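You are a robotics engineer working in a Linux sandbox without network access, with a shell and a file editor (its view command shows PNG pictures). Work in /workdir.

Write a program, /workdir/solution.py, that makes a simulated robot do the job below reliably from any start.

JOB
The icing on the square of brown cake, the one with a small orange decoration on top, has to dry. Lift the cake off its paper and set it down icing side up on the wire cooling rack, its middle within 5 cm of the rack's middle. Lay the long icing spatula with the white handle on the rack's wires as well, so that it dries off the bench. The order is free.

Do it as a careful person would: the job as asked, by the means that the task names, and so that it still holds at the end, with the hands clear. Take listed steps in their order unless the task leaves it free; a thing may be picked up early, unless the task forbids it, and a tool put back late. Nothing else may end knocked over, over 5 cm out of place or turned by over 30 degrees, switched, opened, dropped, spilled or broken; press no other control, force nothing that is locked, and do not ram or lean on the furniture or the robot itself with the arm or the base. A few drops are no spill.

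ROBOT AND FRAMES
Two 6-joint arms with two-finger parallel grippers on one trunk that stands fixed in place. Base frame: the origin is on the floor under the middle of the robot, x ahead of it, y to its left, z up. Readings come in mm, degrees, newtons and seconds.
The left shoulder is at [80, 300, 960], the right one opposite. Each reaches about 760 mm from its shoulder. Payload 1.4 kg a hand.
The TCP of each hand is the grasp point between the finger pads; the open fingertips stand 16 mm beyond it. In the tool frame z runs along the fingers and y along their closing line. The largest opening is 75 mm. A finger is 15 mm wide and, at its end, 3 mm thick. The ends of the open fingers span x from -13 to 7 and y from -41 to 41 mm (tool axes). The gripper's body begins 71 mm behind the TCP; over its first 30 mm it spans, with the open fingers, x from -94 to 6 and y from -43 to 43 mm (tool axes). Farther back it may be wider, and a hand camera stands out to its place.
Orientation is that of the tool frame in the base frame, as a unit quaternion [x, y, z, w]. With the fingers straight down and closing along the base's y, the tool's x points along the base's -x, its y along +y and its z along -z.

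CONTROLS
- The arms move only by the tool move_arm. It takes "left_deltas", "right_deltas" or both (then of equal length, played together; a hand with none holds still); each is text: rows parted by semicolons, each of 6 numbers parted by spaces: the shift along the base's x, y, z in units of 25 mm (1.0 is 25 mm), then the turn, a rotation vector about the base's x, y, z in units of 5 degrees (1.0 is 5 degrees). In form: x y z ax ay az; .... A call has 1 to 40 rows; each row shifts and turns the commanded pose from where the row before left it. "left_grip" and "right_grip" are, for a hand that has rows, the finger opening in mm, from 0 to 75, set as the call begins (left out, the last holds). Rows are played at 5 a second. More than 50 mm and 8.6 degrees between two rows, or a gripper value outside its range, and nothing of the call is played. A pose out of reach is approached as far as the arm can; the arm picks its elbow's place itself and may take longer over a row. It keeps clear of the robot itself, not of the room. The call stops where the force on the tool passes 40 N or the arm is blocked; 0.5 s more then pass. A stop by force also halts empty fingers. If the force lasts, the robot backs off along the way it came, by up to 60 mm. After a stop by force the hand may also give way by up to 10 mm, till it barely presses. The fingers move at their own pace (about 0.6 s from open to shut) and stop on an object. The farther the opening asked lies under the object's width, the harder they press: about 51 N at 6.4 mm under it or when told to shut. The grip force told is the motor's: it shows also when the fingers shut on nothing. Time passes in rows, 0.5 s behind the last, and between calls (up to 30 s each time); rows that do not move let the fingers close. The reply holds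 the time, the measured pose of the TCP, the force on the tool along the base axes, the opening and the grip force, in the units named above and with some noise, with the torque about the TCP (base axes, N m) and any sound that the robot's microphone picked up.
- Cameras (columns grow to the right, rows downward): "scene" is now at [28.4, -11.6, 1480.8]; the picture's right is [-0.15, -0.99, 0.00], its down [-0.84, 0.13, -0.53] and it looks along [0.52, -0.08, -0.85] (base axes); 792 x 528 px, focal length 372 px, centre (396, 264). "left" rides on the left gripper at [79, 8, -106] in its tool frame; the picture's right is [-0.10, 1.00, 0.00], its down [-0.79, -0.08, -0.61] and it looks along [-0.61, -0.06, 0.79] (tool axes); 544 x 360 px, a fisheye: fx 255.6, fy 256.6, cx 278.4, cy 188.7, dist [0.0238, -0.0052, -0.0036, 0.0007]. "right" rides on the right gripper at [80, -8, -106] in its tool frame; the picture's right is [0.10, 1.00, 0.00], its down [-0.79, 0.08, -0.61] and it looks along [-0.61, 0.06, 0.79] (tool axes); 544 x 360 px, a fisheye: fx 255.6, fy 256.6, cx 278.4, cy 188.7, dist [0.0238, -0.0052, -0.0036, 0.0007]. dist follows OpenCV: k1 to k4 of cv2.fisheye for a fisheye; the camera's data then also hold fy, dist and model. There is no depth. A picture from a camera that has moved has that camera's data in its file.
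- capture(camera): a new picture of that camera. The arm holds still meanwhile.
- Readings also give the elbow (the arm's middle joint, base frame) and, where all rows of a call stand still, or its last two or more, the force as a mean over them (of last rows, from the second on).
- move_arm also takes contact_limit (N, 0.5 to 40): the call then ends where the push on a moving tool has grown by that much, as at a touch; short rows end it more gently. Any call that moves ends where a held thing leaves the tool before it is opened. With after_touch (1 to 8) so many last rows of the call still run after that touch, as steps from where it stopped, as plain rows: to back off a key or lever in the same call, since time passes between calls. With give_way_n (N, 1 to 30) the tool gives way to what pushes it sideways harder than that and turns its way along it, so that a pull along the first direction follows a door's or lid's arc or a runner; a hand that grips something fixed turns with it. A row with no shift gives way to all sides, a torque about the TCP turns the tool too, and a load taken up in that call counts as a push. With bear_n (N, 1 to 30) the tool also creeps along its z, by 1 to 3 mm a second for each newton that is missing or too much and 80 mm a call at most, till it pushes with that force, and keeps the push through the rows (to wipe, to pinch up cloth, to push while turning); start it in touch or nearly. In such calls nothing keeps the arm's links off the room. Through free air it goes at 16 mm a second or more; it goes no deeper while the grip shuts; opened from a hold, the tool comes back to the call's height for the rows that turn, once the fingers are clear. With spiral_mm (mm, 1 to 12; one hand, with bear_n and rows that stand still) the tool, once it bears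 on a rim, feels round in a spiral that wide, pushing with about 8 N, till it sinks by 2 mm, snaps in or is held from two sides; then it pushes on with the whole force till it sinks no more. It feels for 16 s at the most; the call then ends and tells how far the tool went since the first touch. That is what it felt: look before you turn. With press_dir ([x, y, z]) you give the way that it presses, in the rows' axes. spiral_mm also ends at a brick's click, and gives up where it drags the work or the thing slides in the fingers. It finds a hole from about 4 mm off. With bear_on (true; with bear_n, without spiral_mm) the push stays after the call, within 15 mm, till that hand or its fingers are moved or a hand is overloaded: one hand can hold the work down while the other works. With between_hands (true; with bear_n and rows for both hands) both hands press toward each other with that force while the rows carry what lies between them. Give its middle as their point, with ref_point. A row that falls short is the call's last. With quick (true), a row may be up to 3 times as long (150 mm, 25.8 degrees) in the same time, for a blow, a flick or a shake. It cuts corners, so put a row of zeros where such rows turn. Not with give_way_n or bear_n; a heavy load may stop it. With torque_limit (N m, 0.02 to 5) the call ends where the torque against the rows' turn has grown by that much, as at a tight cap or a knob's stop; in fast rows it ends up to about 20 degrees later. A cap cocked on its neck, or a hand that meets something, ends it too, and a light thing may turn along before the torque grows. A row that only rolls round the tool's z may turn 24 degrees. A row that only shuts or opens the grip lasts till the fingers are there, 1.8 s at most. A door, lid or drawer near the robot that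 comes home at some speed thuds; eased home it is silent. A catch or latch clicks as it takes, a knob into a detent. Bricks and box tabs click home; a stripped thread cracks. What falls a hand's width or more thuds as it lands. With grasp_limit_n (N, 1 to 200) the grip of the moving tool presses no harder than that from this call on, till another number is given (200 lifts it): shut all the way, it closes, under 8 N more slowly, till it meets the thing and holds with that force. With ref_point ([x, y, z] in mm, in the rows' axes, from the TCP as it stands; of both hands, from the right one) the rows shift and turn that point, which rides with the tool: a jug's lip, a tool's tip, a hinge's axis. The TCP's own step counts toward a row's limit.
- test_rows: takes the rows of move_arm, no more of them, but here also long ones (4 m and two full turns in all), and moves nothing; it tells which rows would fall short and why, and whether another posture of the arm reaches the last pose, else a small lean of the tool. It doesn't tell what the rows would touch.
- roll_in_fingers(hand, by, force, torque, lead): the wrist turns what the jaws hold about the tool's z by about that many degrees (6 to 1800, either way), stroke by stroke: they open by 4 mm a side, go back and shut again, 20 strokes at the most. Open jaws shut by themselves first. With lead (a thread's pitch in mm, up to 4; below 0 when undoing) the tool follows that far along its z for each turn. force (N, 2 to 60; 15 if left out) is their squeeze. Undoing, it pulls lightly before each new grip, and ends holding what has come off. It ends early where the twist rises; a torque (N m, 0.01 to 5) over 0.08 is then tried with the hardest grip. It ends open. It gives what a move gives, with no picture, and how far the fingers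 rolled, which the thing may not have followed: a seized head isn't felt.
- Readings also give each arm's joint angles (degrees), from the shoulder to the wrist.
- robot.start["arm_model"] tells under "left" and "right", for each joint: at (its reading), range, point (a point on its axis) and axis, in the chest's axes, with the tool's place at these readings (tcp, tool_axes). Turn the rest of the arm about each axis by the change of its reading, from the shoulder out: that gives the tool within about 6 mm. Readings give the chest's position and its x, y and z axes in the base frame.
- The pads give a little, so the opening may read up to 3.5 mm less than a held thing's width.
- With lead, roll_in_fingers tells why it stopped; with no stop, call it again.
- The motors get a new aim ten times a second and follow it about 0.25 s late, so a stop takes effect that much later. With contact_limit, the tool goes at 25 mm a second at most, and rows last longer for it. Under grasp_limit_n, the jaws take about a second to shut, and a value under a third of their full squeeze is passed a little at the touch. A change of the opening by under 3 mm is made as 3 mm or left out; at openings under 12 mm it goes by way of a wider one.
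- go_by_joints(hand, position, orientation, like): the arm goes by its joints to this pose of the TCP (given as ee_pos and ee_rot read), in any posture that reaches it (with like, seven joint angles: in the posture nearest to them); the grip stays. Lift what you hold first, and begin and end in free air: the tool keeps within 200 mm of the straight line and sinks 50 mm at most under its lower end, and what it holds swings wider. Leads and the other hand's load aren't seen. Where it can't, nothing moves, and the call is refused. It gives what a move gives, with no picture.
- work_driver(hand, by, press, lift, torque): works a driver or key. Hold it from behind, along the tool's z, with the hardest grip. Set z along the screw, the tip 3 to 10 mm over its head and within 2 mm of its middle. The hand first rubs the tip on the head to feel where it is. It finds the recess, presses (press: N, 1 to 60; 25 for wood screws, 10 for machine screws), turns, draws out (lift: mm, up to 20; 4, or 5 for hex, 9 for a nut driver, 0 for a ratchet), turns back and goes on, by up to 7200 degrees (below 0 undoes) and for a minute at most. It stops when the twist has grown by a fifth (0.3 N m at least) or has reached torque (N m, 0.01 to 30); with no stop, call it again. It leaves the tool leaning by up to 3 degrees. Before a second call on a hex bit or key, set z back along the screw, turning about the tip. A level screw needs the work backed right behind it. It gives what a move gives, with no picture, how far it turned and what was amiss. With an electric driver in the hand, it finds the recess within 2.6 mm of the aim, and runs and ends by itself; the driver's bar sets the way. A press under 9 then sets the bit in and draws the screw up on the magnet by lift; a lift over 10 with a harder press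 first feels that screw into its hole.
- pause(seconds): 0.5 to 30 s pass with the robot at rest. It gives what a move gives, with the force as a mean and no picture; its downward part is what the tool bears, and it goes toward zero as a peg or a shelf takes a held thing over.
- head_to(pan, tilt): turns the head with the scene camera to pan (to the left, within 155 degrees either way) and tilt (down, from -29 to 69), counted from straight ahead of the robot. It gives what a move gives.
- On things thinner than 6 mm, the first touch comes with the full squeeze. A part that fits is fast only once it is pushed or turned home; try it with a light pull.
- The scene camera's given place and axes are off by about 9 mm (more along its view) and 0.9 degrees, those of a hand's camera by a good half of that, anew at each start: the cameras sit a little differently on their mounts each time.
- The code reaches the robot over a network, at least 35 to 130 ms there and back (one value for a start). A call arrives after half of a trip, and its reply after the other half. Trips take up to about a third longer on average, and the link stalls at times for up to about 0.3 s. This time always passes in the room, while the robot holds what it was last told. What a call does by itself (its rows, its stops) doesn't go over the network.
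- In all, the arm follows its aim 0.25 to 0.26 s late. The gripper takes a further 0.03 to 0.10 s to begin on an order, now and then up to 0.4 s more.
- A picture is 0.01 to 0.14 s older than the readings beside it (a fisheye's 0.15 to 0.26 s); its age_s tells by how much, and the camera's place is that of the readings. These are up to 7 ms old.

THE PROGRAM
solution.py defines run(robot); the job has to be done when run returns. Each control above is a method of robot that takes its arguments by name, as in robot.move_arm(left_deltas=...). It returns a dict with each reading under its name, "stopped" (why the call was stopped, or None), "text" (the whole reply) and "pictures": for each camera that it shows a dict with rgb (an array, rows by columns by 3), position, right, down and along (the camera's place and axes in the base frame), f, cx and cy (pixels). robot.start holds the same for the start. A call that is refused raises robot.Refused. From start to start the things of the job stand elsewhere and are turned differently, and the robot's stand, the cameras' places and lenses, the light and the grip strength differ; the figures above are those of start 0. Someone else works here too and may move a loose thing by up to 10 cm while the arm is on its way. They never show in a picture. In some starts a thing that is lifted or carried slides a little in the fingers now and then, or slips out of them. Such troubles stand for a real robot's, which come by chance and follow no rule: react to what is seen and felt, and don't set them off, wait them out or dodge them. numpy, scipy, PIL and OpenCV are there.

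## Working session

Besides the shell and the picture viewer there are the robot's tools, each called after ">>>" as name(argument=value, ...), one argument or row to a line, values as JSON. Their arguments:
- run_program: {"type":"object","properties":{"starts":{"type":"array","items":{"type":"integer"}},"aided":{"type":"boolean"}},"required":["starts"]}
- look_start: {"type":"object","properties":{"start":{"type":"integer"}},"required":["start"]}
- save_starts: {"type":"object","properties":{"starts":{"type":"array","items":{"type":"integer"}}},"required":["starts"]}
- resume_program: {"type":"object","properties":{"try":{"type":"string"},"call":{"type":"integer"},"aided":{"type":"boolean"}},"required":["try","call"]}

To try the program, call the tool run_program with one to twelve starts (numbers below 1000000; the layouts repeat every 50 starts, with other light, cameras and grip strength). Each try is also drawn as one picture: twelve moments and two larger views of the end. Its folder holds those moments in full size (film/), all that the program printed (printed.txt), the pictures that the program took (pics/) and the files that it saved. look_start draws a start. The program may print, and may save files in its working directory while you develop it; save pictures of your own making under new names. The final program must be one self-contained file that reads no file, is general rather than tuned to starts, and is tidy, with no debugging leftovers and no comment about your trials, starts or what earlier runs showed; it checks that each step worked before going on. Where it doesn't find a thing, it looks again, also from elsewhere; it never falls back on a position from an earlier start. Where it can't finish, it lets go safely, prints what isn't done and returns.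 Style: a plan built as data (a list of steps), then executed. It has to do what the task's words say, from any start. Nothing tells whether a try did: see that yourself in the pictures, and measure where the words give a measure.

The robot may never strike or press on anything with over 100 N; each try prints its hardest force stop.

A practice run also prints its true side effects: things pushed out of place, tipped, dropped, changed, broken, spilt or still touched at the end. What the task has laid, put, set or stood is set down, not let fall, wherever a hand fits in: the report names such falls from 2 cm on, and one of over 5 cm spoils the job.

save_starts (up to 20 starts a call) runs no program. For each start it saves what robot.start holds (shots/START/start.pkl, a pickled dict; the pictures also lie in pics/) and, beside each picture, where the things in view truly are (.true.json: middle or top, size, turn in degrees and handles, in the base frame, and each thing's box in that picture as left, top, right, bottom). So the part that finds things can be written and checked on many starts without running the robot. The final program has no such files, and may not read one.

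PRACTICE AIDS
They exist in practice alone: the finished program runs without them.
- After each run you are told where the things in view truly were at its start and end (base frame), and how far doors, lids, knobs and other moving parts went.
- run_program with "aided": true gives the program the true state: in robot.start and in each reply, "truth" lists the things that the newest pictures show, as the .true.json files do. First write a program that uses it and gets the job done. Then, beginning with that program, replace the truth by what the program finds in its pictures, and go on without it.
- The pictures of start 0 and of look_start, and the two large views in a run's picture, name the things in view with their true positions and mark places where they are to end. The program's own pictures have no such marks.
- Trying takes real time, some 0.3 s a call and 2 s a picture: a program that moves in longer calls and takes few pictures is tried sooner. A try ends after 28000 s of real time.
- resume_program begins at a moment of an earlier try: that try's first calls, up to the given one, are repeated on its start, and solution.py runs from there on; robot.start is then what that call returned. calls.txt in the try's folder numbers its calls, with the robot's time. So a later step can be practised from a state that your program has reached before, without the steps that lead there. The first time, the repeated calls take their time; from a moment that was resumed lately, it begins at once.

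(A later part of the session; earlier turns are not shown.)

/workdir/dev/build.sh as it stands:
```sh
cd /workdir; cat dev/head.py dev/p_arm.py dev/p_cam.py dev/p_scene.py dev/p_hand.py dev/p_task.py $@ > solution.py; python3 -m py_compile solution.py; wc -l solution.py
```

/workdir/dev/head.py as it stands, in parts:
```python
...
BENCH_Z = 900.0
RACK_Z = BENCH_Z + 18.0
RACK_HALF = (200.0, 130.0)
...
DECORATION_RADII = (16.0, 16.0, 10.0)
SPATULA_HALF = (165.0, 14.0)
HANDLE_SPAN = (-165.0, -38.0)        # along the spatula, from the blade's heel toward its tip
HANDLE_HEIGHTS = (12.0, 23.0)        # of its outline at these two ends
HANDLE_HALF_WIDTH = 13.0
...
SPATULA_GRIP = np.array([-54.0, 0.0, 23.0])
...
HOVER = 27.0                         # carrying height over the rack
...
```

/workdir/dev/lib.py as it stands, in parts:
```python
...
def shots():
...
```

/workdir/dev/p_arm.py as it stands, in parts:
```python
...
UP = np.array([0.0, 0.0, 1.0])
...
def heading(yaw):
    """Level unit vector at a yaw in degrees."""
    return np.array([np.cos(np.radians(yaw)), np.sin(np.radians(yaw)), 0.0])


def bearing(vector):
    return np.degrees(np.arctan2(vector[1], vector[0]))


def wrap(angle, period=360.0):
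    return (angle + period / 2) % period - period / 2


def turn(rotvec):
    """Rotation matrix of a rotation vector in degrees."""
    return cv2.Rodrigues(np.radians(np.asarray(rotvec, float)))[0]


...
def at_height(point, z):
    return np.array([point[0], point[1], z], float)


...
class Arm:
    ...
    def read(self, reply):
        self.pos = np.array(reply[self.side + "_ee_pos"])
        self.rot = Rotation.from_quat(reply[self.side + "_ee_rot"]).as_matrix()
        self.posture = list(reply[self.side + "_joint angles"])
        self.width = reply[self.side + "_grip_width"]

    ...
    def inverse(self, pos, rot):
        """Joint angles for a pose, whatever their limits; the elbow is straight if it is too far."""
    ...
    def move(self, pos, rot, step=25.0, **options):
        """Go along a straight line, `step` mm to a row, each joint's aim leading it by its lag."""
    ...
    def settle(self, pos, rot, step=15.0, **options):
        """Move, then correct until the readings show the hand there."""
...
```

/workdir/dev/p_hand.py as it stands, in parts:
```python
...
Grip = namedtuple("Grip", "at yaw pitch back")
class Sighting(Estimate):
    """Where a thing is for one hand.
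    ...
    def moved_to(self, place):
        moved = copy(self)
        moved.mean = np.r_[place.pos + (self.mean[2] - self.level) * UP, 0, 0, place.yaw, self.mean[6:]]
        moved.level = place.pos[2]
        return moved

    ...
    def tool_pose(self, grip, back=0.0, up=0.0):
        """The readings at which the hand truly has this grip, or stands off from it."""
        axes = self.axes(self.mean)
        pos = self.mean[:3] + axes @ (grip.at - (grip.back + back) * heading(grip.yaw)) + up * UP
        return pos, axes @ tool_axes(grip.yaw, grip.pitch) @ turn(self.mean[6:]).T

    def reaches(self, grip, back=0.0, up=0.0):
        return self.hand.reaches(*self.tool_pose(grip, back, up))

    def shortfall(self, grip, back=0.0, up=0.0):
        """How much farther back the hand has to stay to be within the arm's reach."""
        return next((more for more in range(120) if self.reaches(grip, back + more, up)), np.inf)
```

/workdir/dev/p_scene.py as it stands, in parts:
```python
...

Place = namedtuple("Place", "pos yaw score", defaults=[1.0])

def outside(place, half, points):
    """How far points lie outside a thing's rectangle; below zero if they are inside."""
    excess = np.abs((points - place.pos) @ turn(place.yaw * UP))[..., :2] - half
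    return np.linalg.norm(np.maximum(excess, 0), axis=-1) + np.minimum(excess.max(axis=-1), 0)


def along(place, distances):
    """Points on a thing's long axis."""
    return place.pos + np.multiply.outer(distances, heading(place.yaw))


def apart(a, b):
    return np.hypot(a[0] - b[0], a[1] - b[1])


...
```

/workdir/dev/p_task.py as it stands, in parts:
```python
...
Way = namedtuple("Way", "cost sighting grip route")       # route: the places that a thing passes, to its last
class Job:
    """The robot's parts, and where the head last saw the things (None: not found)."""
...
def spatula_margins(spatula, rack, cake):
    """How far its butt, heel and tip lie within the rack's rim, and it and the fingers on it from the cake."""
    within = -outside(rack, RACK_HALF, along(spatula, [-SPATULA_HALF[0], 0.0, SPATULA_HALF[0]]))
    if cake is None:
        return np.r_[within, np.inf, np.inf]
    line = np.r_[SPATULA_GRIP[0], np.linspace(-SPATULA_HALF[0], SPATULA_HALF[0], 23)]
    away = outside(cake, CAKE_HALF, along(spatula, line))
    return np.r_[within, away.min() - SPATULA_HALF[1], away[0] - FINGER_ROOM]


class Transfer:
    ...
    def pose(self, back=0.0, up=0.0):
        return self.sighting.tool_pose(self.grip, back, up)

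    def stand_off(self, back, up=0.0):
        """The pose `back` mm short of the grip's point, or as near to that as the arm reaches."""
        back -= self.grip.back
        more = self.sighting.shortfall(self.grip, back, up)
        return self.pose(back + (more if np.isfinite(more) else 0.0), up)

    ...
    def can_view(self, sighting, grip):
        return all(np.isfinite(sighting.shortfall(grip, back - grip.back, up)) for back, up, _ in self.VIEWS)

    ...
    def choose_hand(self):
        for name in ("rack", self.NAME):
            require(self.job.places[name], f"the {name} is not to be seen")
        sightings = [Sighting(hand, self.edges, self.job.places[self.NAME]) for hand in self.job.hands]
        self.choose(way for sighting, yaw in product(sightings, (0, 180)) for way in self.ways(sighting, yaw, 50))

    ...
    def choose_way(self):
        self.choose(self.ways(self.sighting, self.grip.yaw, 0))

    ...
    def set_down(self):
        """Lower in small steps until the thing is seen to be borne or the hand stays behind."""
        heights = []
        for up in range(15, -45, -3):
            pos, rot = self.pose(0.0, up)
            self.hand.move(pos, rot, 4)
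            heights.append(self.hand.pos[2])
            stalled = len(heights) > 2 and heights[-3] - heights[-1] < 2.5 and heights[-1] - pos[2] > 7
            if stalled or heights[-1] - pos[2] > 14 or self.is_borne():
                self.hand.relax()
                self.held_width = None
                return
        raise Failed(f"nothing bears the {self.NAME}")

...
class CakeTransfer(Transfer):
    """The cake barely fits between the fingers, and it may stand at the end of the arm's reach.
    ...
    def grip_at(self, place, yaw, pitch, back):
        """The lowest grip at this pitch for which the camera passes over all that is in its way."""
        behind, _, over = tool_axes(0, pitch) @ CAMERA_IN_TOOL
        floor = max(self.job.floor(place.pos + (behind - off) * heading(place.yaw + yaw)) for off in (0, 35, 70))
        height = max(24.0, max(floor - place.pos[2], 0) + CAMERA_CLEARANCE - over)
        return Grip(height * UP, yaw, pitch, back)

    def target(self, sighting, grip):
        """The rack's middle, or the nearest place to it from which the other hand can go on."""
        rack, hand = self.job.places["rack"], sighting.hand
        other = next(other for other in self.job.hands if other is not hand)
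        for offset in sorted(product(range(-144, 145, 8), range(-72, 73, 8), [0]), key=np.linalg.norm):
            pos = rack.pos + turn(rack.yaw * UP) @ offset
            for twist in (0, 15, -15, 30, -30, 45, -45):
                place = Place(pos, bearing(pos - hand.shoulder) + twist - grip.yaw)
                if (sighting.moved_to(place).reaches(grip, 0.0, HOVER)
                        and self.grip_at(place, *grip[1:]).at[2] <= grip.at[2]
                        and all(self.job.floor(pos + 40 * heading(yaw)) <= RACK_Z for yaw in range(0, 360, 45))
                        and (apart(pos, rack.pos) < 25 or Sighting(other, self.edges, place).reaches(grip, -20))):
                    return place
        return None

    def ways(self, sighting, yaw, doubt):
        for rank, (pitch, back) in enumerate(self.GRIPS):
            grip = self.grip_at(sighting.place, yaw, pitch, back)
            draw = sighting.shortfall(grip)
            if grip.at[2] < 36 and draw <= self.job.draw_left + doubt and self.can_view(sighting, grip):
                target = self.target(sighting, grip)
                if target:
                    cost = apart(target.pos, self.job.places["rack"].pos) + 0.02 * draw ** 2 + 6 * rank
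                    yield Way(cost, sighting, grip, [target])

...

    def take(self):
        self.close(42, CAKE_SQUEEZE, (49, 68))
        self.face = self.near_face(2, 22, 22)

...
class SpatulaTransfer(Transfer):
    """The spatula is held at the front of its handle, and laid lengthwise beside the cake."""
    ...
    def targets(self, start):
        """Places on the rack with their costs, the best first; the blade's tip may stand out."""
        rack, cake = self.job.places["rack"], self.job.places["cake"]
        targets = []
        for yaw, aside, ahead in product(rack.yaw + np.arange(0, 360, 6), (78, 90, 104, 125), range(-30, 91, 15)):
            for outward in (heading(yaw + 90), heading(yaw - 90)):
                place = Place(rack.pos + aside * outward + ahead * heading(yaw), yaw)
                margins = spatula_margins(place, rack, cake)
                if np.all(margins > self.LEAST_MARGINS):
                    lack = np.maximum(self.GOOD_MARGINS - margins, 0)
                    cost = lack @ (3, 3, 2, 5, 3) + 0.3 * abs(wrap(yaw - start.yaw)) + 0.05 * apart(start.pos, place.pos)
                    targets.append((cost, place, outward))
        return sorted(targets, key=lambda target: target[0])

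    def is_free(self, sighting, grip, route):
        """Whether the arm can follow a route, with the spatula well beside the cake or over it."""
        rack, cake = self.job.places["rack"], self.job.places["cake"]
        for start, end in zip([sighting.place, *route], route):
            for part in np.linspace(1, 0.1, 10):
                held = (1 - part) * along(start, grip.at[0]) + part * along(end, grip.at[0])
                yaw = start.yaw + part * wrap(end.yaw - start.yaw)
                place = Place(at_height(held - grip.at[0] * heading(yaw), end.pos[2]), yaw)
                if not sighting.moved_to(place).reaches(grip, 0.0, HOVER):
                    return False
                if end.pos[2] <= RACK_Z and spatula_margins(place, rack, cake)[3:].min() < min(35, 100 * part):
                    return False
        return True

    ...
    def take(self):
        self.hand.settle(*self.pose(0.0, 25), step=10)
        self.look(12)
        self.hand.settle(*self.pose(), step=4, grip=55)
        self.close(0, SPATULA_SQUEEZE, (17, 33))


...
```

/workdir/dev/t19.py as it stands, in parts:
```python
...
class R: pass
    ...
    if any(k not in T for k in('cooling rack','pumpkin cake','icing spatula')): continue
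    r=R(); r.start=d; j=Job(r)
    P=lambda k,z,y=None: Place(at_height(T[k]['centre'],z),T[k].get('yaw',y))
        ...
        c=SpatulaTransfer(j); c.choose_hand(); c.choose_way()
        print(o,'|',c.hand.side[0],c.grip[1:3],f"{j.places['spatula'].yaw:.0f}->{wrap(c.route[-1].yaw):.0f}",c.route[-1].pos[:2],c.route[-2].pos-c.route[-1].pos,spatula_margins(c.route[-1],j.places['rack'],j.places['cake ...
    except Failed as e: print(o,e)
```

```bash
cd /workdir && python3 - <<'E'
s=open('dev/p_scene.py').read()
s=s.replace('namedtuple("Place", "pos yaw score", defaults=[1.0])','namedtuple("Place", "pos yaw score roll", defaults=[1.0, 0.0])')
open('dev/p_scene.py','w').write(s)
s=open('dev/p_hand.py').read()
s=s.replace("* UP, 0, 0, place.yaw, self.mean[6:]]","* UP, place.roll, 0, place.yaw, self.mean[6:]]")
open('dev/p_hand.py','w').write(s)
s=open('dev/p_task.py').read()
a=s.index('    def target(self, sighting, grip):'); b=s.index('    def ways(self, sighting, yaw, doubt):\n        for rank')
s=s[:a]+'''    def target(self, sighting, grip):
        """The rack's middle, or the nearest place to it from which the other hand can go on."""
        rack, hand = self.job.places["rack"], sighting.hand
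        other = next(other for other in self.job.hands if other is not hand)
        for offset in sorted(product(range(-144, 145, 8), range(-72, 73, 8), [0]), key=np.linalg.norm):
            pos = rack.pos + turn(rack.yaw * UP) @ offset
            for twist in (0, 15, -15, 30, -30, 45, -45):
                place = Place(pos, bearing(pos - hand.shoulder) + twist - grip.yaw)
                farther = place._replace(pos=pos + 25 * heading(bearing(pos - other.shoulder)))
                if (sighting.moved_to(place).reaches(grip, 0.0, 12.0) and self.has_room(place, grip)
                        and (apart(pos, rack.pos) < 30 or Sighting(other, self.edges, farther).reaches(grip))):
                    return place
        return None

    def has_room(self, place, grip):
        spatula = self.job.places["spatula"]
        return (self.grip_at(place, *grip[1:]).at[2] <= grip.at[2]
                and (spatula is None or outside(spatula, SPATULA_HALF, place.pos) > 60))

'''+s[b:]
s=s.replace("pos, rot = self.pose(0.0, up)\n            self.hand.move(pos, rot, 4)","pos, rot = self.stand_off(self.grip.back, up)\n            self.hand.move(pos, rot, 4)")
a=s.index('    def is_free(self'); b=s.index('    def take(self):\n        self.hand.settle(*self.pose(0.0, 25)')
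s=s[:a]+'''    def routes(self, start, target, outward):
        """Yield (cost, places on the way): straight, or first pointed past the cake, or over it."""
        for off in (30, 70, 120):
            yield 0.1 * off, [target._replace(pos=target.pos + off * outward)]
        beside = target._replace(pos=target.pos + 30 * outward)
        for off in (0, 50, 100):
            held = along(start, SPATULA_GRIP[0]) + off * heading(bearing(start.pos - target.pos))
            yaw = bearing(along(beside, SPATULA_GRIP[0]) - held)
            yield 20 + 0.1 * off, [Place(at_height(held - SPATULA_GRIP[0] * heading(yaw), RACK_Z), yaw), beside]
        yield 200, [place._replace(pos=at_height(place.pos, RACK_Z + 70)) for place in (start, target)]

    def is_free(self, sighting, grip, route):
        """Whether the arm can follow a route, with the spatula well beside the cake or over it."""
        rack, cake = self.job.places["rack"], self.job.places["cake"]
        gap = min(32, spatula_margins(sighting.place, rack, cake)[3:].min())
        for (start, end), part in product(zip([sighting.place, *route], route), np.linspace(1, 0.1, 12)):
            held = (1 - part) * along(start, grip.at[0]) + part * along(end, grip.at[0])
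            yaw = start.yaw + part * wrap(end.yaw - start.yaw)
            place = Place(at_height(held - grip.at[0] * heading(yaw), end.pos[2]), yaw, roll=part * end.roll)
            if not sighting.moved_to(place).reaches(grip, 0.0, HOVER):
                return False
            if end.pos[2] <= RACK_Z and spatula_margins(place, rack, cake)[3:].min() < gap:
                return False
        return True

    def ways(self, sighting, yaw, doubt):
        """Yield ever better ways. A flatter hand, a grip farther back and a slight roll add reach."""
        start, least = sighting.place, np.inf
        grips = [Grip(SPATULA_GRIP - [back, 0, 0], yaw, pitch, 0.0) for back in (0, 25) for pitch in (35, 44, 51, 15)]
        grips = [grip for grip in grips if sighting.shortfall(grip, 0.0, 45.0) <= doubt and self.can_view(sighting, grip)]
        for (cost, place, outward), grip, roll in product(self.targets(start) if grips else [], grips, (0, 10, -10)):
            cost += 0.5 * abs(grip.pitch - 35) + 2 * (SPATULA_GRIP[0] - grip.at[0]) + 2 * abs(roll) + 0.3 * yaw
            target = place._replace(roll=roll)
            if cost < least and sighting.moved_to(target).reaches(grip, 0.0, HOVER):
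                for detour, route in self.routes(start, target, outward):
                    if cost + detour < least and self.is_free(sighting, grip, route):
                        least = cost + detour
                        yield Way(least, sighting, grip, [*route, target])

'''+s[b:]
s=s.replace('''        """Places on the rack with their costs, the best first; the blade's tip may stand out."""
''','''        """List (cost, place, direction away from the cake), the best first.

        On the rack the blade's tip may stand out. Last come places on the bench
        where the spatula points ahead, to be taken up again with a better grip.
        """
''').replace('''        return sorted(targets, key=lambda target: target[0])
''','''        for butt, yaw in product(along(start, [-SPATULA_HALF[0], -80.0, 0.0]), (0, -20, 20)):
            place = Place(at_height(butt + (SPATULA_HALF[0] + 30) * heading(yaw), BENCH_Z), yaw)
            if abs(wrap(start.yaw)) > 45 and outside(rack, RACK_HALF, along(place, SPATULA_LINE)).min() > 40:
                targets.append((1000 + abs(yaw), place, np.zeros(3)))
        return sorted(targets, key=lambda target: target[0])
''').replace("np.r_[SPATULA_GRIP[0], np.linspace(-SPATULA_HALF[0], SPATULA_HALF[0], 23)]","np.r_[SPATULA_GRIP[0], SPATULA_LINE]")
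open('dev/p_task.py','w').write(s)
s=open('dev/head.py').read()
s=s.replace("SPATULA_HALF = (165.0, 14.0)\n","SPATULA_HALF = (165.0, 14.0)\nSPATULA_LINE = np.linspace(-165.0, 165.0, 23)\n")
open('dev/head.py','w').write(s)
s=open('dev/t19.py').read()
s=s.replace("c.grip[1:3]","c.grip.at[0],c.grip[1:3],c.route[-1].roll,len(c.route)").replace("    r=R(); r.start=d","    if s not in (6,8,12,14,15,16,22,24,27,28,30,31,34): continue\n    r=R(); r.start=d")
open('dev/t19.py','w').write(s)
E
python3 dev/t19.py; sh dev/build.sh dev/x_dbg.py
```

```text
6 l p59 h35 draw 3 miss 0 0.7s | r -54.0 (0, 51) 10 2 -1->-8 [ 743. -148.] [ -4. -30.   0.] [ 16.  74. -33.  31.  12.] 2.4s
8 l p57 h30 draw 18 miss 0 0.3s | r -54.0 (0, 51) 10 2 -20->-16 [683. -62.] [ -8. -29.   0.] [ 16.  74. -33.  38.  17.] 1.9s
12 l p57 h30 draw 14 miss 0 0.4s | r -54.0 (0, 44) 10 2 3->-61 [ 522. -139.] [-26. -15.   0.] [35. 40. 35. 30. 20.] 1.0s
14 l p57 h30 draw 14 miss 0 0.3s | r -54.0 (0, 51) 0 2 17->17 [685.  14.] [  9. -29.   0.] [15. 37. 55. 27. 53.] 1.0s
15 l p59 h35 draw 19 miss 61 then l p59 draw 0 3.8s | r -54.0 (0, 35) 0 2 -3->-9 [ 651. -244.] [ -5. -30.   0.] [35. 52. 28. 46. 28.] 1.0s
16 l p55 h26 draw 0 miss 0 0.3s | r -54.0 (0, 51) 0 2 -7->-36 [ 598. -111.] [-18. -24.   0.] [ 16.  74. -33.  38.  25.] 5.1s
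22 l p57 h30 draw 14 miss 0 0.3s | r -54.0 (0, 51) 0 2 3->-39 [ 609. -143.] [-19. -23.   0.] [ 16.  74. -33.  37.  26.] 5.2s
24 l p57 h30 draw 14 miss 0 0.3s | r -54.0 (0, 51) -10 2 -2->68 [645. -85.] [ 28. -11.   0.] [20. 42.  8. 32. 27.] 2.3s
27 l p57 h30 draw 14 miss 0 0.3s no hand can bring the spatula onto the rack
28 l p57 h30 draw 14 miss 0 0.3s | r -54.0 (0, 35) 10 2 -14->-48 [543. -76.] [-22. -20.   0.] [35. 40. 35. 33. 19.] 1.1s
30 l p55 h26 draw 0 miss 0 0.3s | r -54.0 (0, 44) 0 2 -11->-31 [ 592. -112.] [-15. -26.   0.] [ 16.  74. -33.  42.  22.] 4.5s
31 l p57 h30 draw 18 miss 0 0.3s | r -54.0 (0, 51) 0 2 -8->6 [676.  -9.] [  3. -30.   0.] [ 32.  85. -58.  30.  36.] 3.7s
34 l p59 h35 draw 4 miss 29 1.3s | r -54.0 (0, 35) 0 2 3->9 [ 680. -191.] [  5. -30.   0.] [35. 40. 35. 50. 42.] 1.0s
1096 solution.py
```

>>> run_program(
  starts=[0,5,8],
  aided=true,
)

```text
start 0: the program ran to its end; ended at 249 s after 190 calls; force stops 0; side effects: none; picture: runs/011_start0/film.png
truly, at the start (base frame, mm): pumpkin cake middle [773.0, 303.0, 925.0]; cooling rack top [545.0, -27.0, 918.0], turned 136.0 degrees; icing spatula middle [658.0, -335.0, 915.0], turned -10.0 degrees; cooling rack middle [545.0, -27.0, 909.0], turned 136.0 degrees; flour sack middle [455.0, 490.0, 553.0], turned -90.0 degrees; cinnamon roll middle [502.0, 689.0, 929.0]
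truly, at the end (base frame, mm): pumpkin cake middle [557.0, -38.0, 942.0]; cooling rack top [545.0, -27.0, 918.0], turned 136.0 degrees; icing spatula middle [480.0, -97.0, 933.0], turned -41.0 degrees; cinnamon roll middle [502.0, 689.0, 929.0]
draw_near: stopped in row 4 (left hand): the held thing left the tool; the commanded pose is now the measured one
lift: the left hand does not get to its place
done: the cake stands icing side up on the middle of the rack
done: the spatula lies on the rack's wires

start 5: the program ran to its end; ended at 120 s after 90 calls; force stops 0; side effects: none; picture: runs/011_start5/film.png
truly, at the start (base frame, mm): pumpkin cake middle [723.0, 353.0, 925.0]; cooling rack top [614.0, 43.0, 918.0], turned 0.0 degrees; icing spatula middle [576.0, -240.0, 915.0], turned 22.0 degrees; cooling rack middle [614.0, 43.0, 909.0], turned 0.0 degrees
truly, at the end (base frame, mm): pumpkin cake middle [611.0, 55.0, 942.0]; icing spatula middle [614.0, -46.0, 933.0], turned -1.0 degrees; cinnamon roll middle [452.0, 739.0, 929.0]
done: the cake stands icing side up on the middle of the rack
done: the spatula lies on the rack's wires

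start 8: the program ran to its end; ended at 254 s after 207 calls; force stops 0; side effects: none; picture: runs/011_start8/film.png
truly, at the start (base frame, mm): pumpkin cake middle [773.0, 403.0, 925.0]; cooling rack top [621.0, 49.0, 918.0], turned 110.0 degrees; icing spatula middle [552.0, -288.0, 915.0], turned -20.0 degrees; cooling rack middle [621.0, 49.0, 909.0], turned 110.0 degrees
truly, at the end (base frame, mm): pumpkin cake middle [769.0, 404.0, 925.0]; cooling rack top [621.0, 49.0, 918.0], turned 110.0 degrees; icing spatula middle [535.0, 41.0, 933.0], turned 99.0 degrees; cinnamon roll middle [502.0, 789.0, 929.0]
draw_near: the cake has not come along
choose_way: no hand can bring the cake onto the rack
choose_way: no hand can bring the cake onto the rack
choose_way: no hand can bring the cake onto the rack
choose_way: no hand can bring the cake onto the rack
NOT done: the cake stands icing side up on the middle of the rack
done: the spatula lies on the rack's wires
```

```bash
cd /workdir && cat > dev/t21.py <<'E'
exec(open('dev/lib.py').read())
class R: pass
np.set_printoptions(precision=0)
def job(n):
    for s,d,T in shots():
        if s==n:
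            r=R(); r.start=d; j=Job(r)
            P=lambda k,z,y=None: Place(at_height(T[k]['centre'],z),T[k].get('yaw',y))
            j.places=dict(rack=P('cooling rack',918),cake=P('pumpkin cake',900,10.5),spatula=P('icing spatula',900)); return j
if __name__=='__main__':
    j=job(15); c=CakeTransfer(j); c.choose_hand(); c.choose_way(); print(c.route); j.places['cake']=c.route[0]
    S=Sighting(j.hands[1],cake_edges,c.route[0])
    for p,b in c.GRIPS:
        g=c.grip_at(S.place,0,p,b); print(g,S.shortfall(g),c.can_view(S,g),S.hand.inverse(*S.tool_pose(g)),S.hand.inverse(*S.tool_pose(g,150,70)),c.target(S,g))
    j=job(27); S=Sighting(j.hands[1],cake_edges,j.places['spatula'])
    for y,p in product((0,180),(15,35,51)):
        g=Grip(SPATULA_GRIP,y,p,0); print(y,p,S.hand.inverse(*S.tool_pose(g)),S.hand.inverse(*S.tool_pose(g,20,115)))
    j=job(22); j.places['cake']=Place(j.places['rack'].pos,-30); S=Sighting(j.hands[1],cake_edges,j.places['spatula']); c=SpatulaTransfer(j)
    g=Grip(SPATULA_GRIP,0,44,0)
    for cost,t,o in [t for t in c.targets(S.place) if S.moved_to(t[1]).reaches(g,0,HOVER)][:2]:
        print(cost,t)
        for d,r in c.routes(S.place,t,o): print('  ',d,[(p.pos,round(p.yaw),S.hand.inverse(*S.moved_to(p).tool_pose(g,0,HOVER)),spatula_margins(p,j.places['rack'],j.places['cake'])[3]) for p in r[:1]],c.is_free(S,g,r))
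E
python3 dev/t21.py
```

```text
[Place(pos=array([ 615., -129.,  918.]), yaw=np.float64(-37.717995285976016), score=1.0, roll=0.0)]
Grip(at=array([ 0.,  0., 26.]), yaw=0, pitch=55, back=10) 0 False [ 28.  53.  46.  51. -48. -52.] [ 45.  55.  24.  91. -54. -77.] Place(pos=array([ 663., -167.,  918.]), yaw=np.float64(12.43822952786995), score=1.0, roll=0.0)
Grip(at=array([ 0.,  0., 30.]), yaw=0, pitch=57, back=14) 0 False [ 29.  51.  49.  48. -50. -52.] [ 46.  55.  23.  92. -56. -78.] Place(pos=array([ 663., -167.,  918.]), yaw=np.float64(12.43822952786995), score=1.0, roll=0.0)
Grip(at=array([ 0.,  0., 35.]), yaw=0, pitch=59, back=18) 0 False [ 30.  50.  52.  46. -52. -51.] [ 47.  56.  21.  93. -59. -79.] Place(pos=array([ 663., -167.,  918.]), yaw=np.float64(12.43822952786995), score=1.0, roll=0.0)
Grip(at=array([ 0.,  0., 24.]), yaw=0, pitch=45, back=6) 37 False [ 25.  68.  14.  74. -39. -54.] [ 41.  59.  14.  97. -44. -75.] Place(pos=array([ 663., -167.,  918.]), yaw=np.float64(12.43822952786995), score=1.0, roll=0.0)
Grip(at=array([ 0.,  0., 24.]), yaw=0, pitch=35, back=4) inf False [ 23.  67.  14.  80. -30. -55.] [ 38.  58.  14.  98. -34. -73.] None
0 15 [   3.   21.   92.   71.  -15. -104.] [   6.   25.   59.  100.  -14. -107.]
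0 35 [  12.   28.   84.   83.  -32. -116.] [  15.   35.   47.  114.  -31. -119.]
0 51 [  18.   38.   76.   96.  -43. -130.] [  20.   46.   36.  130.  -42. -133.]
180 15 [ 3. 19. 95. 63. 15. 76.] [-0. 20. 66. 91. 15. 80.]
180 35 [-6. 17. 99. 61. 35. 85.] [-10.  19.  71.  90.  35.  90.]
180 51 [-13.  20. 100.  64.  51.  95.] [-17.  20.  74.  94.  51. 100.]
46.732668777658965 Place(pos=array([506., -11., 918.]), yaw=np.float64(87.0), score=1.0, roll=0.0)
   3.0 [(array([476., -10., 918.]), 87, array([20., 31., 72., 56., 40., 59.]), np.float64(56.97375919584577))] False
   7.0 [(array([436.,  -8., 918.]), 87, array([23., 22., 86., 49., 39., 56.]), np.float64(96.95909210855717))] False
   12.0 [(array([386.,  -5., 918.]), 87, array([ 26.,  12., 100.,  43.,  37.,  52.]), np.float64(146.95100855698917))] False
   20.0 [(array([ 531., -280.,  918.]), 105, array([-13.,  67.,  14., 123.,  38., 126.]), np.float64(96.59395029554602))] False
   25.0 [(array([ 545., -328.,  918.]), 105, array([-17.,  68.,  14., 125.,  36., 131.]), np.float64(131.64599606557454))] False
   30.0 [(array([ 559., -376.,  918.]), 105, array([-21.,  69.,  14., 127.,  34., 136.]), np.float64(166.5950804142401))] False
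   200 [(array([ 599., -329.,  988.]), 3, array([-5., 18., 79., 39.,  6.,  6.]), np.float64(249.9532479221494))] False
60.78170649171777 Place(pos=array([506., -21., 918.]), yaw=np.float64(93.0), score=1.0, roll=0.0)
   3.0 [(array([476., -22., 918.]), 93, array([18., 36., 64., 66., 42., 69.]), np.float64(56.275718273219496))] False
   7.0 [(array([436., -24., 918.]), 93, array([20., 26., 80., 59., 42., 67.]), np.float64(96.13394317113391))] False
   12.0 [(array([386., -27., 918.]), 93, array([22., 15., 95., 53., 41., 64.]), np.float64(146.05622922251294))] False
   20.0 [(array([ 532., -280.,  918.]), 104, array([-13.,  67.,  14., 123.,  38., 125.]), np.float64(95.27373419920627))] False
   25.0 [(array([ 546., -328.,  918.]), 105, array([-17.,  68.,  14., 125.,  36., 131.]), np.float64(130.48160117244046))] False
   30.0 [(array([ 560., -375.,  918.]), 105, array([-21.,  69.,  14., 127.,  34., 136.]), np.float64(165.4394044950432))] False
   200 [(array([ 599., -329.,  988.]), 3, array([-5., 18., 79., 39.,  6.,  6.]), np.float64(249.9532479221494))] False
```

```bash
cd /workdir && sed 's/  */ /g; s/\[ /[/g' runs/011_start0/dbg.txt | cut -c1-150 | awk 'NR<=150'
```

```text
SURVEY call 0 
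 mv 1 l [307. 297.8 1035. ] err [8. 0.1 -1.9] [-0.1 -1.8 0. ] el 86.9 w 75.1
 mv 2 l [240. 460. 1050.] err [-1.5 1.6 1.1] [0.4 -0.2 0. ] el 95.8 w 75.1
 mv 4 r [307.9 -302.6 1035. ] err [6.7 -0.2 -1.6] [-0.1 -1.6 -0.1] el 87.0 w 75.1
 mv 5 r [240. -460. 1050.] err [0.5 -1. 1.5] [-0.6 -0.5 0.1] el 95.8 w 75.1
 rack [561.5 -28. 918. ] 137 s0.75
 cake [789.5 317.5 900. ] 13 s0.90
 spat [683.5 -338.5 900. ] -10 s0.97
CHOOSE_HAND call 8 {'cake': [773.0, 303.0, 925.0], 'tula': [658.0, -335.0, 915.0]}
 way left Grip(at=array([0., 0., 35.]), yaw=0, pitch=59, back=18) ['[561.5 -28. 918. ] -33 s1.00']
MEASURE call 8 
 mv 9 l [628.7 280.4 1005. ] err [0.3 1.2 0.9] [-0.3 0. 0.1] el 82.3 w 75.1
 look 10 0.92 [772.1 304.2 897.6 -0. -0. 11.4 -1.1 -0. -0.2] rel [-144.8 6.1 108.3]
 cake [1050.5 261.5 900. ] 91 s0.56
 cake [1020. 242.5 900. ] 93 s0.64
 cake [1044. 272. 900.] 3 s0.55
 cake [1030.5 264. 900. ] 95 s0.60
 cake [806.5 240. 900. ] 126 s0.55
 mv 20 l [674.1 284.5 967.5] err [-0.7 -0.9 -0.1] [-0.2 0.3 0.1] el 73.2 w 75.1
 look 21 0.99 [771.5 309.3 897.5 0. -0. 12.2 -2.2 0.2 -0.7] rel [-101.3 -4.3 70. ]
CHOOSE_WAY call 21 {'cake': [773.0, 303.0, 925.0], 'tula': [658.0, -335.0, 915.0]}
 way left Grip(at=array([0. , 0. , 25.7]), yaw=0, pitch=55, back=10) ['[561.5 -28. 918. ] -33 s1.00']
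DRAW_NEAR call 21 
 mv 22 l [709.9 295.9 934.4] err [1.7 -0.9 2.9] [-0.2 -0.2 0.3] el 62.6 w 75.1
 look 23 0.94 [771.9 309.1 898.1 0. -0.1 12.1 -2.2 0.1 -0.6] rel [-61.9 -1.1 39.2]
 mv 24 l [727.9 299.7 933.1] err [0.3 -1. 2.5] [-0.3 -0.4 0.1] el 53.8 w 75.1
 look 25 0.94 [772.1 308.7 898.2 0. -0.1 12. -2.2 0.1 -0.5] rel [-45. -0.7 37.5]
 mv 26 l [750.6 304.1 933.1] err [1.1 -1.2 1.5] [-0.3 -0.2 0.1] el 35.0 w 75.1
 look 27 0.86 [771.7 308.3 898.5 0. -0.1 11.9 -2.1 0.1 -0.4] rel [-20.6 -1.1 36.2]
 grip (52, 5.0) 55.1
 STOP stopped in row 4 (left hand): the held thing left the tool; the commanded pose is now the measured one
FAILED
GIVE_UP call 30 {'cake': [773.0, 303.0, 925.0], 'tula': [658.0, -335.0, 915.0]}
 grip (75.0,) 75.1
 mv 33 l [708.2 294. 971.2] err [-0.2 0. -6.9] [0.2 0.9 -0.2] el 59.9 w 75.1
SURVEY call 33 {'cake': [773.0, 303.0, 925.0], 'tula': [658.0, -335.0, 915.0]}
 mv 34 l [708. 294. 1035.] err [0.1 -1.1 3.1] [-0.3 -0.4 0.3] el 37.9 w 75.1
 mv 35 l [240. 460. 1050.] err [-0.2 -0.5 -0.6] [-0.1 0. 0.2] el 96.1 w 75.1
 rack [561.5 -28. 918. ] 137 s0.75
 cake [789.5 317.5 900. ] 12 s0.89
 spat [683.5 -338.5 900. ] -10 s0.97
CHOOSE_HAND call 38 {'cake': [773.0, 303.0, 925.0], 'tula': [658.0, -335.0, 915.0]}
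 way left Grip(at=array([0., 0., 35.]), yaw=0, pitch=59, back=18) ['[561.5 -28. 918. ] -33 s1.00']
MEASURE call 38 
 mv 39 l [628.1 283.2 1005. ] err [0.7 0.6 1.4] [-0.2 0.1 -0.1] el 82.6 w 75.1
 look 40 0.93 [775.4 303.1 894.4 0. -0. 11.6 -0.4 0.8 -0.3] rel [-147.5 10.6 112.1]
 cake [809.5 245.5 900. ] 127 s0.57
 cake [1020. 242.5 900. ] 90 s0.62
 cake [1044. 272. 900.] 1 s0.57
 cake [1052. 266.5 900. ] 90 s0.57
 cake [808. 241.5 900. ] 126 s0.55
 mv 50 l [677.5 283. 964.3] err [-1.2 -0.7 0.3] [-0.1 0.3 0.1] el 73.5 w 75.1
 look 51 0.96 [774.3 309.7 895.3 0. -0.1 12.5 -2.1 1. -0.7] rel [-101.5 -5.6 69.4]
CHOOSE_WAY call 51 {'cake': [773.0, 303.0, 925.0], 'tula': [658.0, -335.0, 915.0]}
 way left Grip(at=array([0. , 0. , 30.4]), yaw=0, pitch=57, back=14) ['[561.5 -28. 918. ] -33 s1.00']
DRAW_NEAR call 51 
 mv 52 l [712.8 296.1 927.6] err [-0.5 0.1 1.9] [0.2 -0.3 0.1] el 61.0 w 75.1
 look 53 0.93 [773.6 309.2 897.5 0. -0.1 12.3 -2. 0.7 -0.6] rel [-62.7 0.4 32.1]
 mv 54 l [729.6 299.6 927.8] err [-0.2 0.1 1.7] [0. -0.5 -0.1] el 50.9 w 75.1
 look 55 0.91 [773.1 308.5 898. 0. -0.1 12.2 -2. 0.7 -0.6] rel [-44.5 0.6 31.6]
 mv 56 l [749.6 303.4 928.3] err [0. 0.4 2.3] [-0.3 -0.2 -0.1] el 32.1 w 75.1
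 look 57 0.86 [771.7 308.4 898.5 0. -0.1 12.2 -2.1 0.6 -0.5] rel [-22.5 0.2 32.2]
 grip (52, 5.0) 54.8
 mv 60 l [738.4 301.2 930.8] err [0.6 0.1 -3.4] [0.1 -0.1 -0.2] el 43.1 w 54.8
 grip (75.0,) 74.7
 look 63 0.85 [762. 305.6 899.4 -0. -0. 11.7 -2.1 0.7 -0.5] rel [-23.4 0.8 28. ]
REACH_ROUND call 63 {'cake': [764.0, 305.0, 925.0], 'tula': [658.0, -335.0, 915.0]}
 mv 64 l [748.3 302.8 929.8] err [0.7 -0.3 2.4] [-0. -0.2 -0.2] el 32.1 w 74.7
 look 65 0.85 [761.5 308.4 899. -0. -0. 11.7 -2.5 0.7 -0.8] rel [-13.5 -3.2 33.2]
TAKE call 65 {'cake': [764.0, 305.0, 925.0], 'tula': [658.0, -335.0, 915.0]}
 grip (42, 5.0) 56.6
LIFT call 68 {'cake': [765.0, 301.0, 925.0], 'tula': [658.0, -335.0, 915.0]}
 mv 69 l [735.1 302.9 974.3] err [-3.3 0.6 -17.4] [-0.1 2.3 0.1] el 32.0 w 56.6
 mv 70 l [736.4 302.7 977.3] err [-4.9 -0.2 -10.2] [0.2 2. -0.2] el 30.0 w 56.6
 mv 71 l [737.9 302.8 980.2] err [-5.4 0.2 -15.9] [0.2 2.7 -0. ] el 23.0 w 56.6
 mv 72 l [738.9 302.8 983.2] err [-11.4 0.7 -54.2] [0.1 6.7 0.1] el 24.9 w 56.6
 mv 73 l [741.9 302.6 986.2] err [-15.3 0.7 -55.2] [0.1 7. 0.1] el 23.2 w 56.6
FAILED
GIVE_UP call 73 {'cake': [743.0, 303.0, 926.0], 'tula': [658.0, -335.0, 915.0]}
 mv 74 l [726.6 303.3 962.3] err [-5.9 0.4 -18. ] [-0. 2.6 -0. ] el 46.0 w 56.6
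 face -0.5 0.77
 mv 76 l [726.6 303.3 959.3] err [-2.6 -1.1 -10.3] [-0.1 1.3 -0.2] el 46.0 w 56.6
 face -0.5 0.76
 mv 78 l [726.6 303.3 956.3] err [-0.8 1.5 -4.6] [-0. 0.6 0.2] el 45.9 w 56.6
 face -1.0 0.76
 mv 80 l [726.6 303.3 953.3] err [-6.9 -1.4 -18.6] [-0.1 2.3 -0.2] el 49.5 w 56.6
 face -0.5 0.78
 mv 82 l [726.6 303.3 950.3] err [-4.4 1.1 -10.3] [0.2 1.6 -0. ] el 48.7 w 56.6
 face -1.0 0.76
 mv 84 l [726.6 303.3 947.3] err [-4.5 -0.5 -8.4] [-0. 1.5 0.1] el 49.0 w 56.6
 face -1.0 0.76
 mv 86 l [726.6 303.3 944.3] err [-1.5 -0.9 0.7] [0. 0.5 -0.3] el 48.4 w 56.6
 face -0.5 0.74
 mv 88 l [726.6 303.3 941.3] err [-4.1 0.8 -10.2] [-0.1 1.4 -0.1] el 51.0 w 56.6
 face -1.0 0.90
 mv 90 l [726.6 303.3 938.3] err [-3.7 -1.3 -6.7] [-0.1 1.3 -0.2] el 50.9 w 56.6
 face -1.0 0.88
 mv 92 l [726.6 303.3 935.3] err [-2.1 1. -2.1] [-0.1 0.8 -0.1] el 50.9 w 56.6
 face -1.0 0.81
 mv 94 l [726.6 303.3 932.3] err [-1.9 -1.1 -2.7] [-0. 0.5 -0.2] el 52.0 w 56.6
 face -1.0 0.97
 mv 96 l [726.6 303.3 929.3] err [-0.2 1.2 -0.9] [0. -0.1 0.1] el 52.5 w 56.6
 face 0.0 0.97
 mv 98 l [726.6 303.3 926.3] err [1.4 -0.5 1. ] [-0.1 -0.8 0.1] el 53.3 w 56.6
 face 0.5 0.97
 grip (75.0,) 74.7
 mv 103 l [686.7 296.9 963.4] err [-1.8 2.6 -9.5] [0.2 0.8 0.2] el 70.3 w 74.7
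SURVEY call 103 {'cake': [737.0, 301.0, 925.0], 'tula': [658.0, -335.0, 915.0]}
 mv 104 l [684.9 299.5 1035. ] err [-0.5 -0.2 -1.8] [0. -0.3 0. ] el 52.9 w 74.7
 mv 105 l [240. 460. 1050.] err [-0.4 0.1 -1.1] [-0.1 0. 0.2] el 96.2 w 74.7
 rack [561.5 -28. 918. ] 137 s0.75
 cake [728.5 302.5 900. ] -2 s0.92
 spat [683.5 -338.5 900. ] -10 s0.97
CHOOSE_HAND call 108 {'cake': [716.0, 289.0, 925.0], 'tula': [658.0, -335.0, 915.0]}
 way left Grip(at=array([0. , 0. , 25.7]), yaw=0, pitch=55, back=10) ['[561.5 -28. 918. ] -33 s1.00']
MEASURE call 108 
 mv 109 l [563.6 308.3 995.7] err [-0.5 0. 0.3] [-0.2 0.4 0.1] el 99.9 w 74.7
 look 110 0.93 [719.6 289. 895.2 0. -0. -3. -0.7 0.9 -0.6] rel [-157.3 11. 100.9]
 cake [729.5 302.5 900. ] -1 s0.93
 learn [729.5 302.5 900. ] [719.6 289. 900. ] [1.8 1.2 1.5 0.3 -0.4 0. ]
 rack [556. -36. 918.] 137 s0.79
 cake [719. 290.5 900. ] -2 s0.93
 mv 113 l [619.7 294.3 955.9] err [-2. 0.7 -1.3] [-0.2 0.1 -0.1] el 92.2 w 74.7
 look 114 0.99 [718. 290.3 896.4 -0. -0.1 -3.3 -1.1 1.1 -0.3] rel [-100.4 -1.2 58.3]
CHOOSE_WAY call 114 {'cake': [716.0, 289.0, 925.0], 'tula': [658.0, -335.0, 915.0]}
 way left Grip(at=array([0. , 0. , 25.7]), yaw=0, pitch=55, back=10) ['[556. -36. 918.] -34 s1.00']
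DRAW_NEAR call 114 
 mv 115 l [655.1 294. 924.1] err [-1.4 -0.8 -1. ] [0.1 0.3 -0. ] el 84.2 w 74.7
 look 116 0.92 [716.4 291.3 897.8 -0. -0. -3.3 -1.4 0.9 -0.3] rel [-62.7 -1.7 25.4]
 mv 117 l [653.5 295.2 925.5] err [0.3 -1. 0.7] [0.1 0.1 -0. ] el 83.6 w 74.7
 look 118 0.89 [716.3 293.4 898.8 -0. -0. -3.4 -1.3 0.9 -0.4] rel [-62.4 -2.9 27.5]
 mv 119 l [653.4 297.7 926.5] err [-1. -1.1 -3.2] [-0.1 0.2 -0.2] el 84.3 w 74.7
 look 120 0.91 [715.9 293.9 898.4 -0. -0. -3.4 -1.4 0.9 -0.3] rel [-63.5 -1.1 25. ]
REACH_ROUND call 120 {'cake': [716.0, 289.0, 925.0], 'tula': [658.0, -335.0, 915.0]}
 mv 121 l [670.9 296.6 924.1] err [-0.1 0.1 1.2] [0.1 -0.2 0. ] el 77.6 w 74.7
 look 122 0.93 [715.7 293.8 898.2 -0. -0. -3.5 -1.5 0.9 -0.3] rel [-45. 0.1 27.2]
 mv 123 l [705.7 294.4 923.9] err [-0.3 -0.5 1.4] [-0.1 -0.2 -0.2] el 62.1 w 74.7
 look 124 0.83 [714.9 291.5 898.8 -0. -0.1 -4.1 -0.8 0.8 0.3] rel [-9.6 1.8 26.6]
TAKE call 124 {'cake': [716.0, 289.0, 925.0], 'tula': [658.0, -335.0, 915.0]}
 grip (42, 5.0) 56.6
LIFT call 127 {'cake': [717.0, 291.0, 925.0], 'tula': [658.0, -335.0, 915.0]}
 mv 128 l [704.9 292.2 969.5] err [-4.4 1.1 -15.2] [0.1 2. -0.1] el 54.1 w 56.6
 mv 129 l [706.6 291.7 972.5] err [-5.7 1.2 -5.5] [0.1 1.7 0.2] el 51.8 w 56.6
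 mv 130 l [708.2 291.4 973.5] err [-3.1 0.5 -8.2] [-0.3 1.4 -0.1] el 50.0 w 56.6
 mv 131 l [708.1 291.5 975.1] err [-2.7 0.7 -8.3] [-0.2 1.3 -0.1] el 49.9 w 56.6
CARRY call 131 {'cake': [717.0, 290.0, 963.0], 'tula': [658.0, -335.0, 915.0]}
 mv 132 l [547.7 -30.4 969.5] err [-4.5 2.1 -9.6] [1. 1.5 -0.2] el 79.9 w 56.6
 mv 133 l [549.5 -31.2 972.5] err [-1.7 1.9 -5.6] [0.4 0.7 0. ] el 78.4 w 56.6
CHECK_RACK call 133 {'cake': [557.0, -38.0, 963.0], 'tula': [658.0, -335.0, 915.0]}
 rack [554.5 -37.5 918. ] 137 s0.54
```

```bash
cd /workdir && cat > dev/d.sh <<'E'
# usage: d.sh run from to [grep -v pattern]
sed 's/  */ /g; s/\[ /[/g; s/\. / /g; s/\.\]/]/g; s/ \]/]/g; s/\.0,/,/g; s/\.0\]/]/g' /workdir/runs/$1/dbg.txt | sed -n "/$2/,/$3/p" | grep -v -E "${4:-NOTHING}" | cut -c1-140
E
sh dev/d.sh 011_start8 ^DRAW_NEAR ^GIVE_UP; echo; sh dev/d.sh 011_start5 ^REACH_ROUND ^XXX | head -75
```

```text
DRAW_NEAR call 31 
 mv 32 l [713 391 923.7] err [-1 -0.6 0.3] [-0.2 0.3 -0.2] el 54.2 w 74.9
 look 33 0.94 [776.6 402.5 886.5 -0 -0.1 11.3 0 -3 0.7] rel [-65.6 0.8 37.7]
 mv 34 l [732.4 393.6 921.4] err [-0.4 0.5 2.3] [0 -0.1 0] el 41.0 w 74.9
 look 35 0.91 [779 401.8 887.3 0 -0.2 11.2 0.2 -3 0.8] rel [-47.6 1.6 36.5]
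 mv 36 l [740.7 394.2 922.2] err [-0 -0.9 1.9] [0.1 -0.1 -0.1] el 31.5 w 74.9
 look 37 0.86 [781.7 399.7 888.3 0 -0.2 11.3 0.5 -2.9 0.9] rel [-41.3 1.7 35.9]
 grip (52, 5.0) 50.4
 mv 40 l [728.6 389.1 925.1] err [1.5 1.8 -3] [0.1 -0.4 0.2] el 44.4 w 50.4
 grip (75,) 74.9
 look 43 0.76 [773.7 396.3 887.7 -0 0 11.1 0.4 -3 0.9] rel [-45.4 2.9 33.1]
FAILED
GIVE_UP call 43 {'cake': [769, 404, 925], 'tula': [552, -288, 915]}

REACH_ROUND call 21 {'cake': [723, 353, 925], 'tula': [576, -240, 915]}
 mv 22 l [675.7 345.7 935.4] err [-0.8 0.7 2] [-0.1 -0.3 -0] el 76.5 w 75.0
 look 23 0.93 [719.8 354.2 909.9 0.1 -0.1 11.8 0.4 3 -2.6] rel [-45.5 1.6 27.6]
 mv 24 l [710 352.1 935.6] err [-0.3 0.3 2.4] [-0.1 -0.3 -0] el 60.5 w 75.0
 look 25 0.77 [718.7 353.6 909.9 0.1 -0.1 11.7 0.5 3.1 -2.5] rel [-9 0.7 28.1]
TAKE call 25 {'cake': [723, 353, 925], 'tula': [576, -240, 915]}
 grip (42, 5.0) 57.9
LIFT call 28 {'cake': [723, 354, 925], 'tula': [576, -240, 915]}
 mv 29 l [708.9 351.5 980.7] err [-3.1 -1.5 -9.7] [0.1 1.4 -0.2] el 52.4 w 57.6
 mv 30 l [710.1 352.1 983.7] err [-3.6 -0.1 -6.3] [-0.2 1.3 -0.1] el 50.5 w 57.6
 mv 31 l [711 351.9 985] err [-1.1 -1.3 -7.4] [-0.2 1.1 -0] el 48.9 w 57.6
CARRY call 31 {'cake': [721, 354, 961], 'tula': [576, -240, 915]}
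 mv 32 l [600.4 54.6 980.7] err [-3.3 1.4 -12.3] [0.8 1.8 -0.4] el 79.5 w 57.6
 mv 33 l [601.7 54.1 983.7] err [-1.4 0.2 -6.1] [0.2 1 -0.2] el 78.2 w 57.6
CHECK_RACK call 33 {'cake': [611, 56, 962], 'tula': [576, -240, 915]}
 rack [608 50.5 918] -1 s0.50
 face -0.5 0.91
SET_DOWN call 36 {'cake': [611, 56, 962], 'tula': [576, -240, 915]}
 mv 37 l [600.4 54.6 968.7] err [-4.6 1.5 -7.6] [0.8 1.7 -0.1] el 81.4 w 57.6
 face -1.0 0.91
 mv 39 l [600.4 54.6 965.7] err [-3.9 2.8 -6.8] [0.7 1.5 0.1] el 82.0 w 57.9
 face -1.0 0.91
 mv 41 l [600.4 54.6 962.7] err [-3.4 1.6 -4.5] [0.4 1 0.1] el 82.6 w 57.9
 face -0.5 0.90
 mv 43 l [600.4 54.6 959.7] err [-2.4 1.2 -2.9] [0.3 0.8 -0.1] el 82.9 w 57.9
 face -0.5 0.91
 mv 45 l [600.4 54.6 956.7] err [-2.3 0.3 -1] [0.2 0.5 -0.1] el 83.3 w 57.9
 face 0.0 0.91
 mv 47 l [600.4 54.6 953.7] err [0.5 1.6 1.5] [-0.2 -0.3 0.2] el 83.9 w 57.9
 face 1.0 0.91
LET_GO call 49 {'cake': [611, 55, 943], 'tula': [576, -240, 915]}
 grip (75,) 74.8
 mv 52 l [561.7 73 992.1] err [0.7 -0.6 -1.2] [0 0 0] el 92.4 w 74.8
SURVEY call 52 {'cake': [611, 55, 942], 'tula': [576, -240, 915]}
 mv 53 l [562.4 72.4 1035] err [0.8 -1.1 -0.1] [0.1 -0 -0.1] el 83.5 w 74.8
 mv 54 l [240 460 1050] err [0.9 0.8 -0.2] [-0.1 0.2 -0.1] el 95.5 w 74.8
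 rack [609.5 50.5 918] -1 s0.67
 cake [602.7 62.1 918] 154 s1.05
 spat [570.5 -229.5 900] 21 s0.96
CHOOSE_HAND call 56 {'cake': [611, 55, 942], 'tula': [576, -240, 915]}
 way right Grip(at=array([-54., 0., 23]), yaw=0, pitch=35, back=0.0) ['[607.4 -69.5 918] -1 s1.00', '[607.9 -39.5 918] -1 s1.00']
MEASURE call 56 
 mv 57 r [501.4 -256 1038] err [-1.2 0.6 -0.5] [0.2 0.1 0.1] el 75.6 w 75.0
 look 58 0.76 [569.7 -241.7 895 -0 -0 21.5 -0.2 -0.7 0.3] rel [-69.7 12.7 142.5]
 spat [567 -230.5 900] 21 s0.96
 learn [567 -230.5 900] [569.7 -241.7 900] [2.2 -0.5 -1.5 -0.1 -0.5 0]
 rack [610.5 41.5 918] -1 s0.67
 cake [605.7 52.7 918] 154 s1.03
 mv 61 r [519.4 -261.5 963] err [0.4 0.5 -0.6] [-0.2 -0 0.1] el 87.3 w 75.0
 look 62 0.85 [572.3 -242.9 892.8 -0 -0 21.3 0.1 -0.3 -0.1] rel [-55.5 2.2 69.6]
CHOOSE_WAY call 62 {'cake': [611, 55, 942], 'tula': [576, -240, 915]}
 way right Grip(at=array([-54., 0., 23]), yaw=0, pitch=35, back=0.0) ['[608.4 -78.5 918] -1 s1.00', '[608.9 -48.5 918] -1 s1.00']
TAKE call 62 
 mv 63 r [522 -262.5 940.8] err [-0.6 0.1 -1.8] [0.1 0.5 -0.1] el 91.0 w 75.0
 look 64 0.89 [573.1 -242 892.2 -0 -0 21.3 -0 -0.1 -0.2] rel [-55.5 -0.2 46.9]
 mv 65 r [522.8 -261.6 915.1] err [-1.3 0.9 -0.7] [0 0.6 0] el 95.2 w 55.0
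 grip (0, 40.0) 27.3
LIFT call 67 {'cake': [611, 55, 942], 'tula': [576, -241, 915]}
 mv 68 r [522.8 -261.6 960.1] err [-2.2 0 -6.2] [-0 0.9 -0.1] el 88.0 w 27.3
 mv 69 r [523.6 -261.6 962.6] err [-3 0.3 -5.1] [-0 0.9 0] el 87.2 w 27.3
CARRY call 69 {'cake': [611, 55, 942], 'tula': [574, -240, 959]}
 mv 70 r [554.4 -77.5 960.2] err [-3.6 0.4 -3.7] [-0.3 0.9 0.2] el 53.7 w 27.3
 mv 71 r [555.9 -77.7 961.6] err [-2.3 -1 -3.5] [-0.3 0.8 0.1] el 52.5 w 27.3
 mv 72 r [554.9 -47.5 960.2] err [-3 -0.9 -3.8] [-0.2 0.8 0.2] el 43.7 w 27.3
 mv 73 r [556.2 -47.2 961.7] err [-2.6 -0.4 -3.6] [-0.2 0.9 0.2] el 41.2 w 27.3
SET_DOWN call 73 {'cake': [611, 55, 942], 'tula': [611, -46, 957]}
 mv 74 r [554.9 -47.5 948.2] err [-2.6 -0.3 -8.9] [-0.6 1.2 -0.3] el 47.2 w 27.3
 mv 75 r [554.9 -47.5 945.2] err [-2.5 -1.8 -8.5] [-0.5 1.2 -0.1] el 48.5 w 27.3
 mv 76 r [554.9 -47.5 942.2] err [-2.9 0.2 -7.2] [-0.5 0.9 0] el 49.5 w 27.3
 mv 77 r [554.9 -47.5 939.2] err [-1.4 -1.6 -5.3] [-0.3 0.6 0.1] el 50.8 w 27.3
 mv 78 r [554.9 -47.5 936.2] err [-0.6 0.8 -2.7] [0.1 -0 -0] el 51.7 w 27.3
 mv 79 r [554.9 -47.5 933.2] err [1.8 -0.6 -0.6] [-0 -0.4 0] el 52.0 w 27.3
 mv 80 r [554.9 -47.5 930.2] err [0.4 1.5 2] [0.1 -0.3 0.1] el 52.1 w 27.3
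 mv 81 r [554.9 -47.5 927.2] err [1.8 0 4.7] [0.3 -0.8 -0.2] el 53.1 w 27.3
 mv 82 r [554.9 -47.5 924.2] err [1.7 0.6 7.6] [0.4 -0.9 -0.1] el 53.5 w 27.3
```

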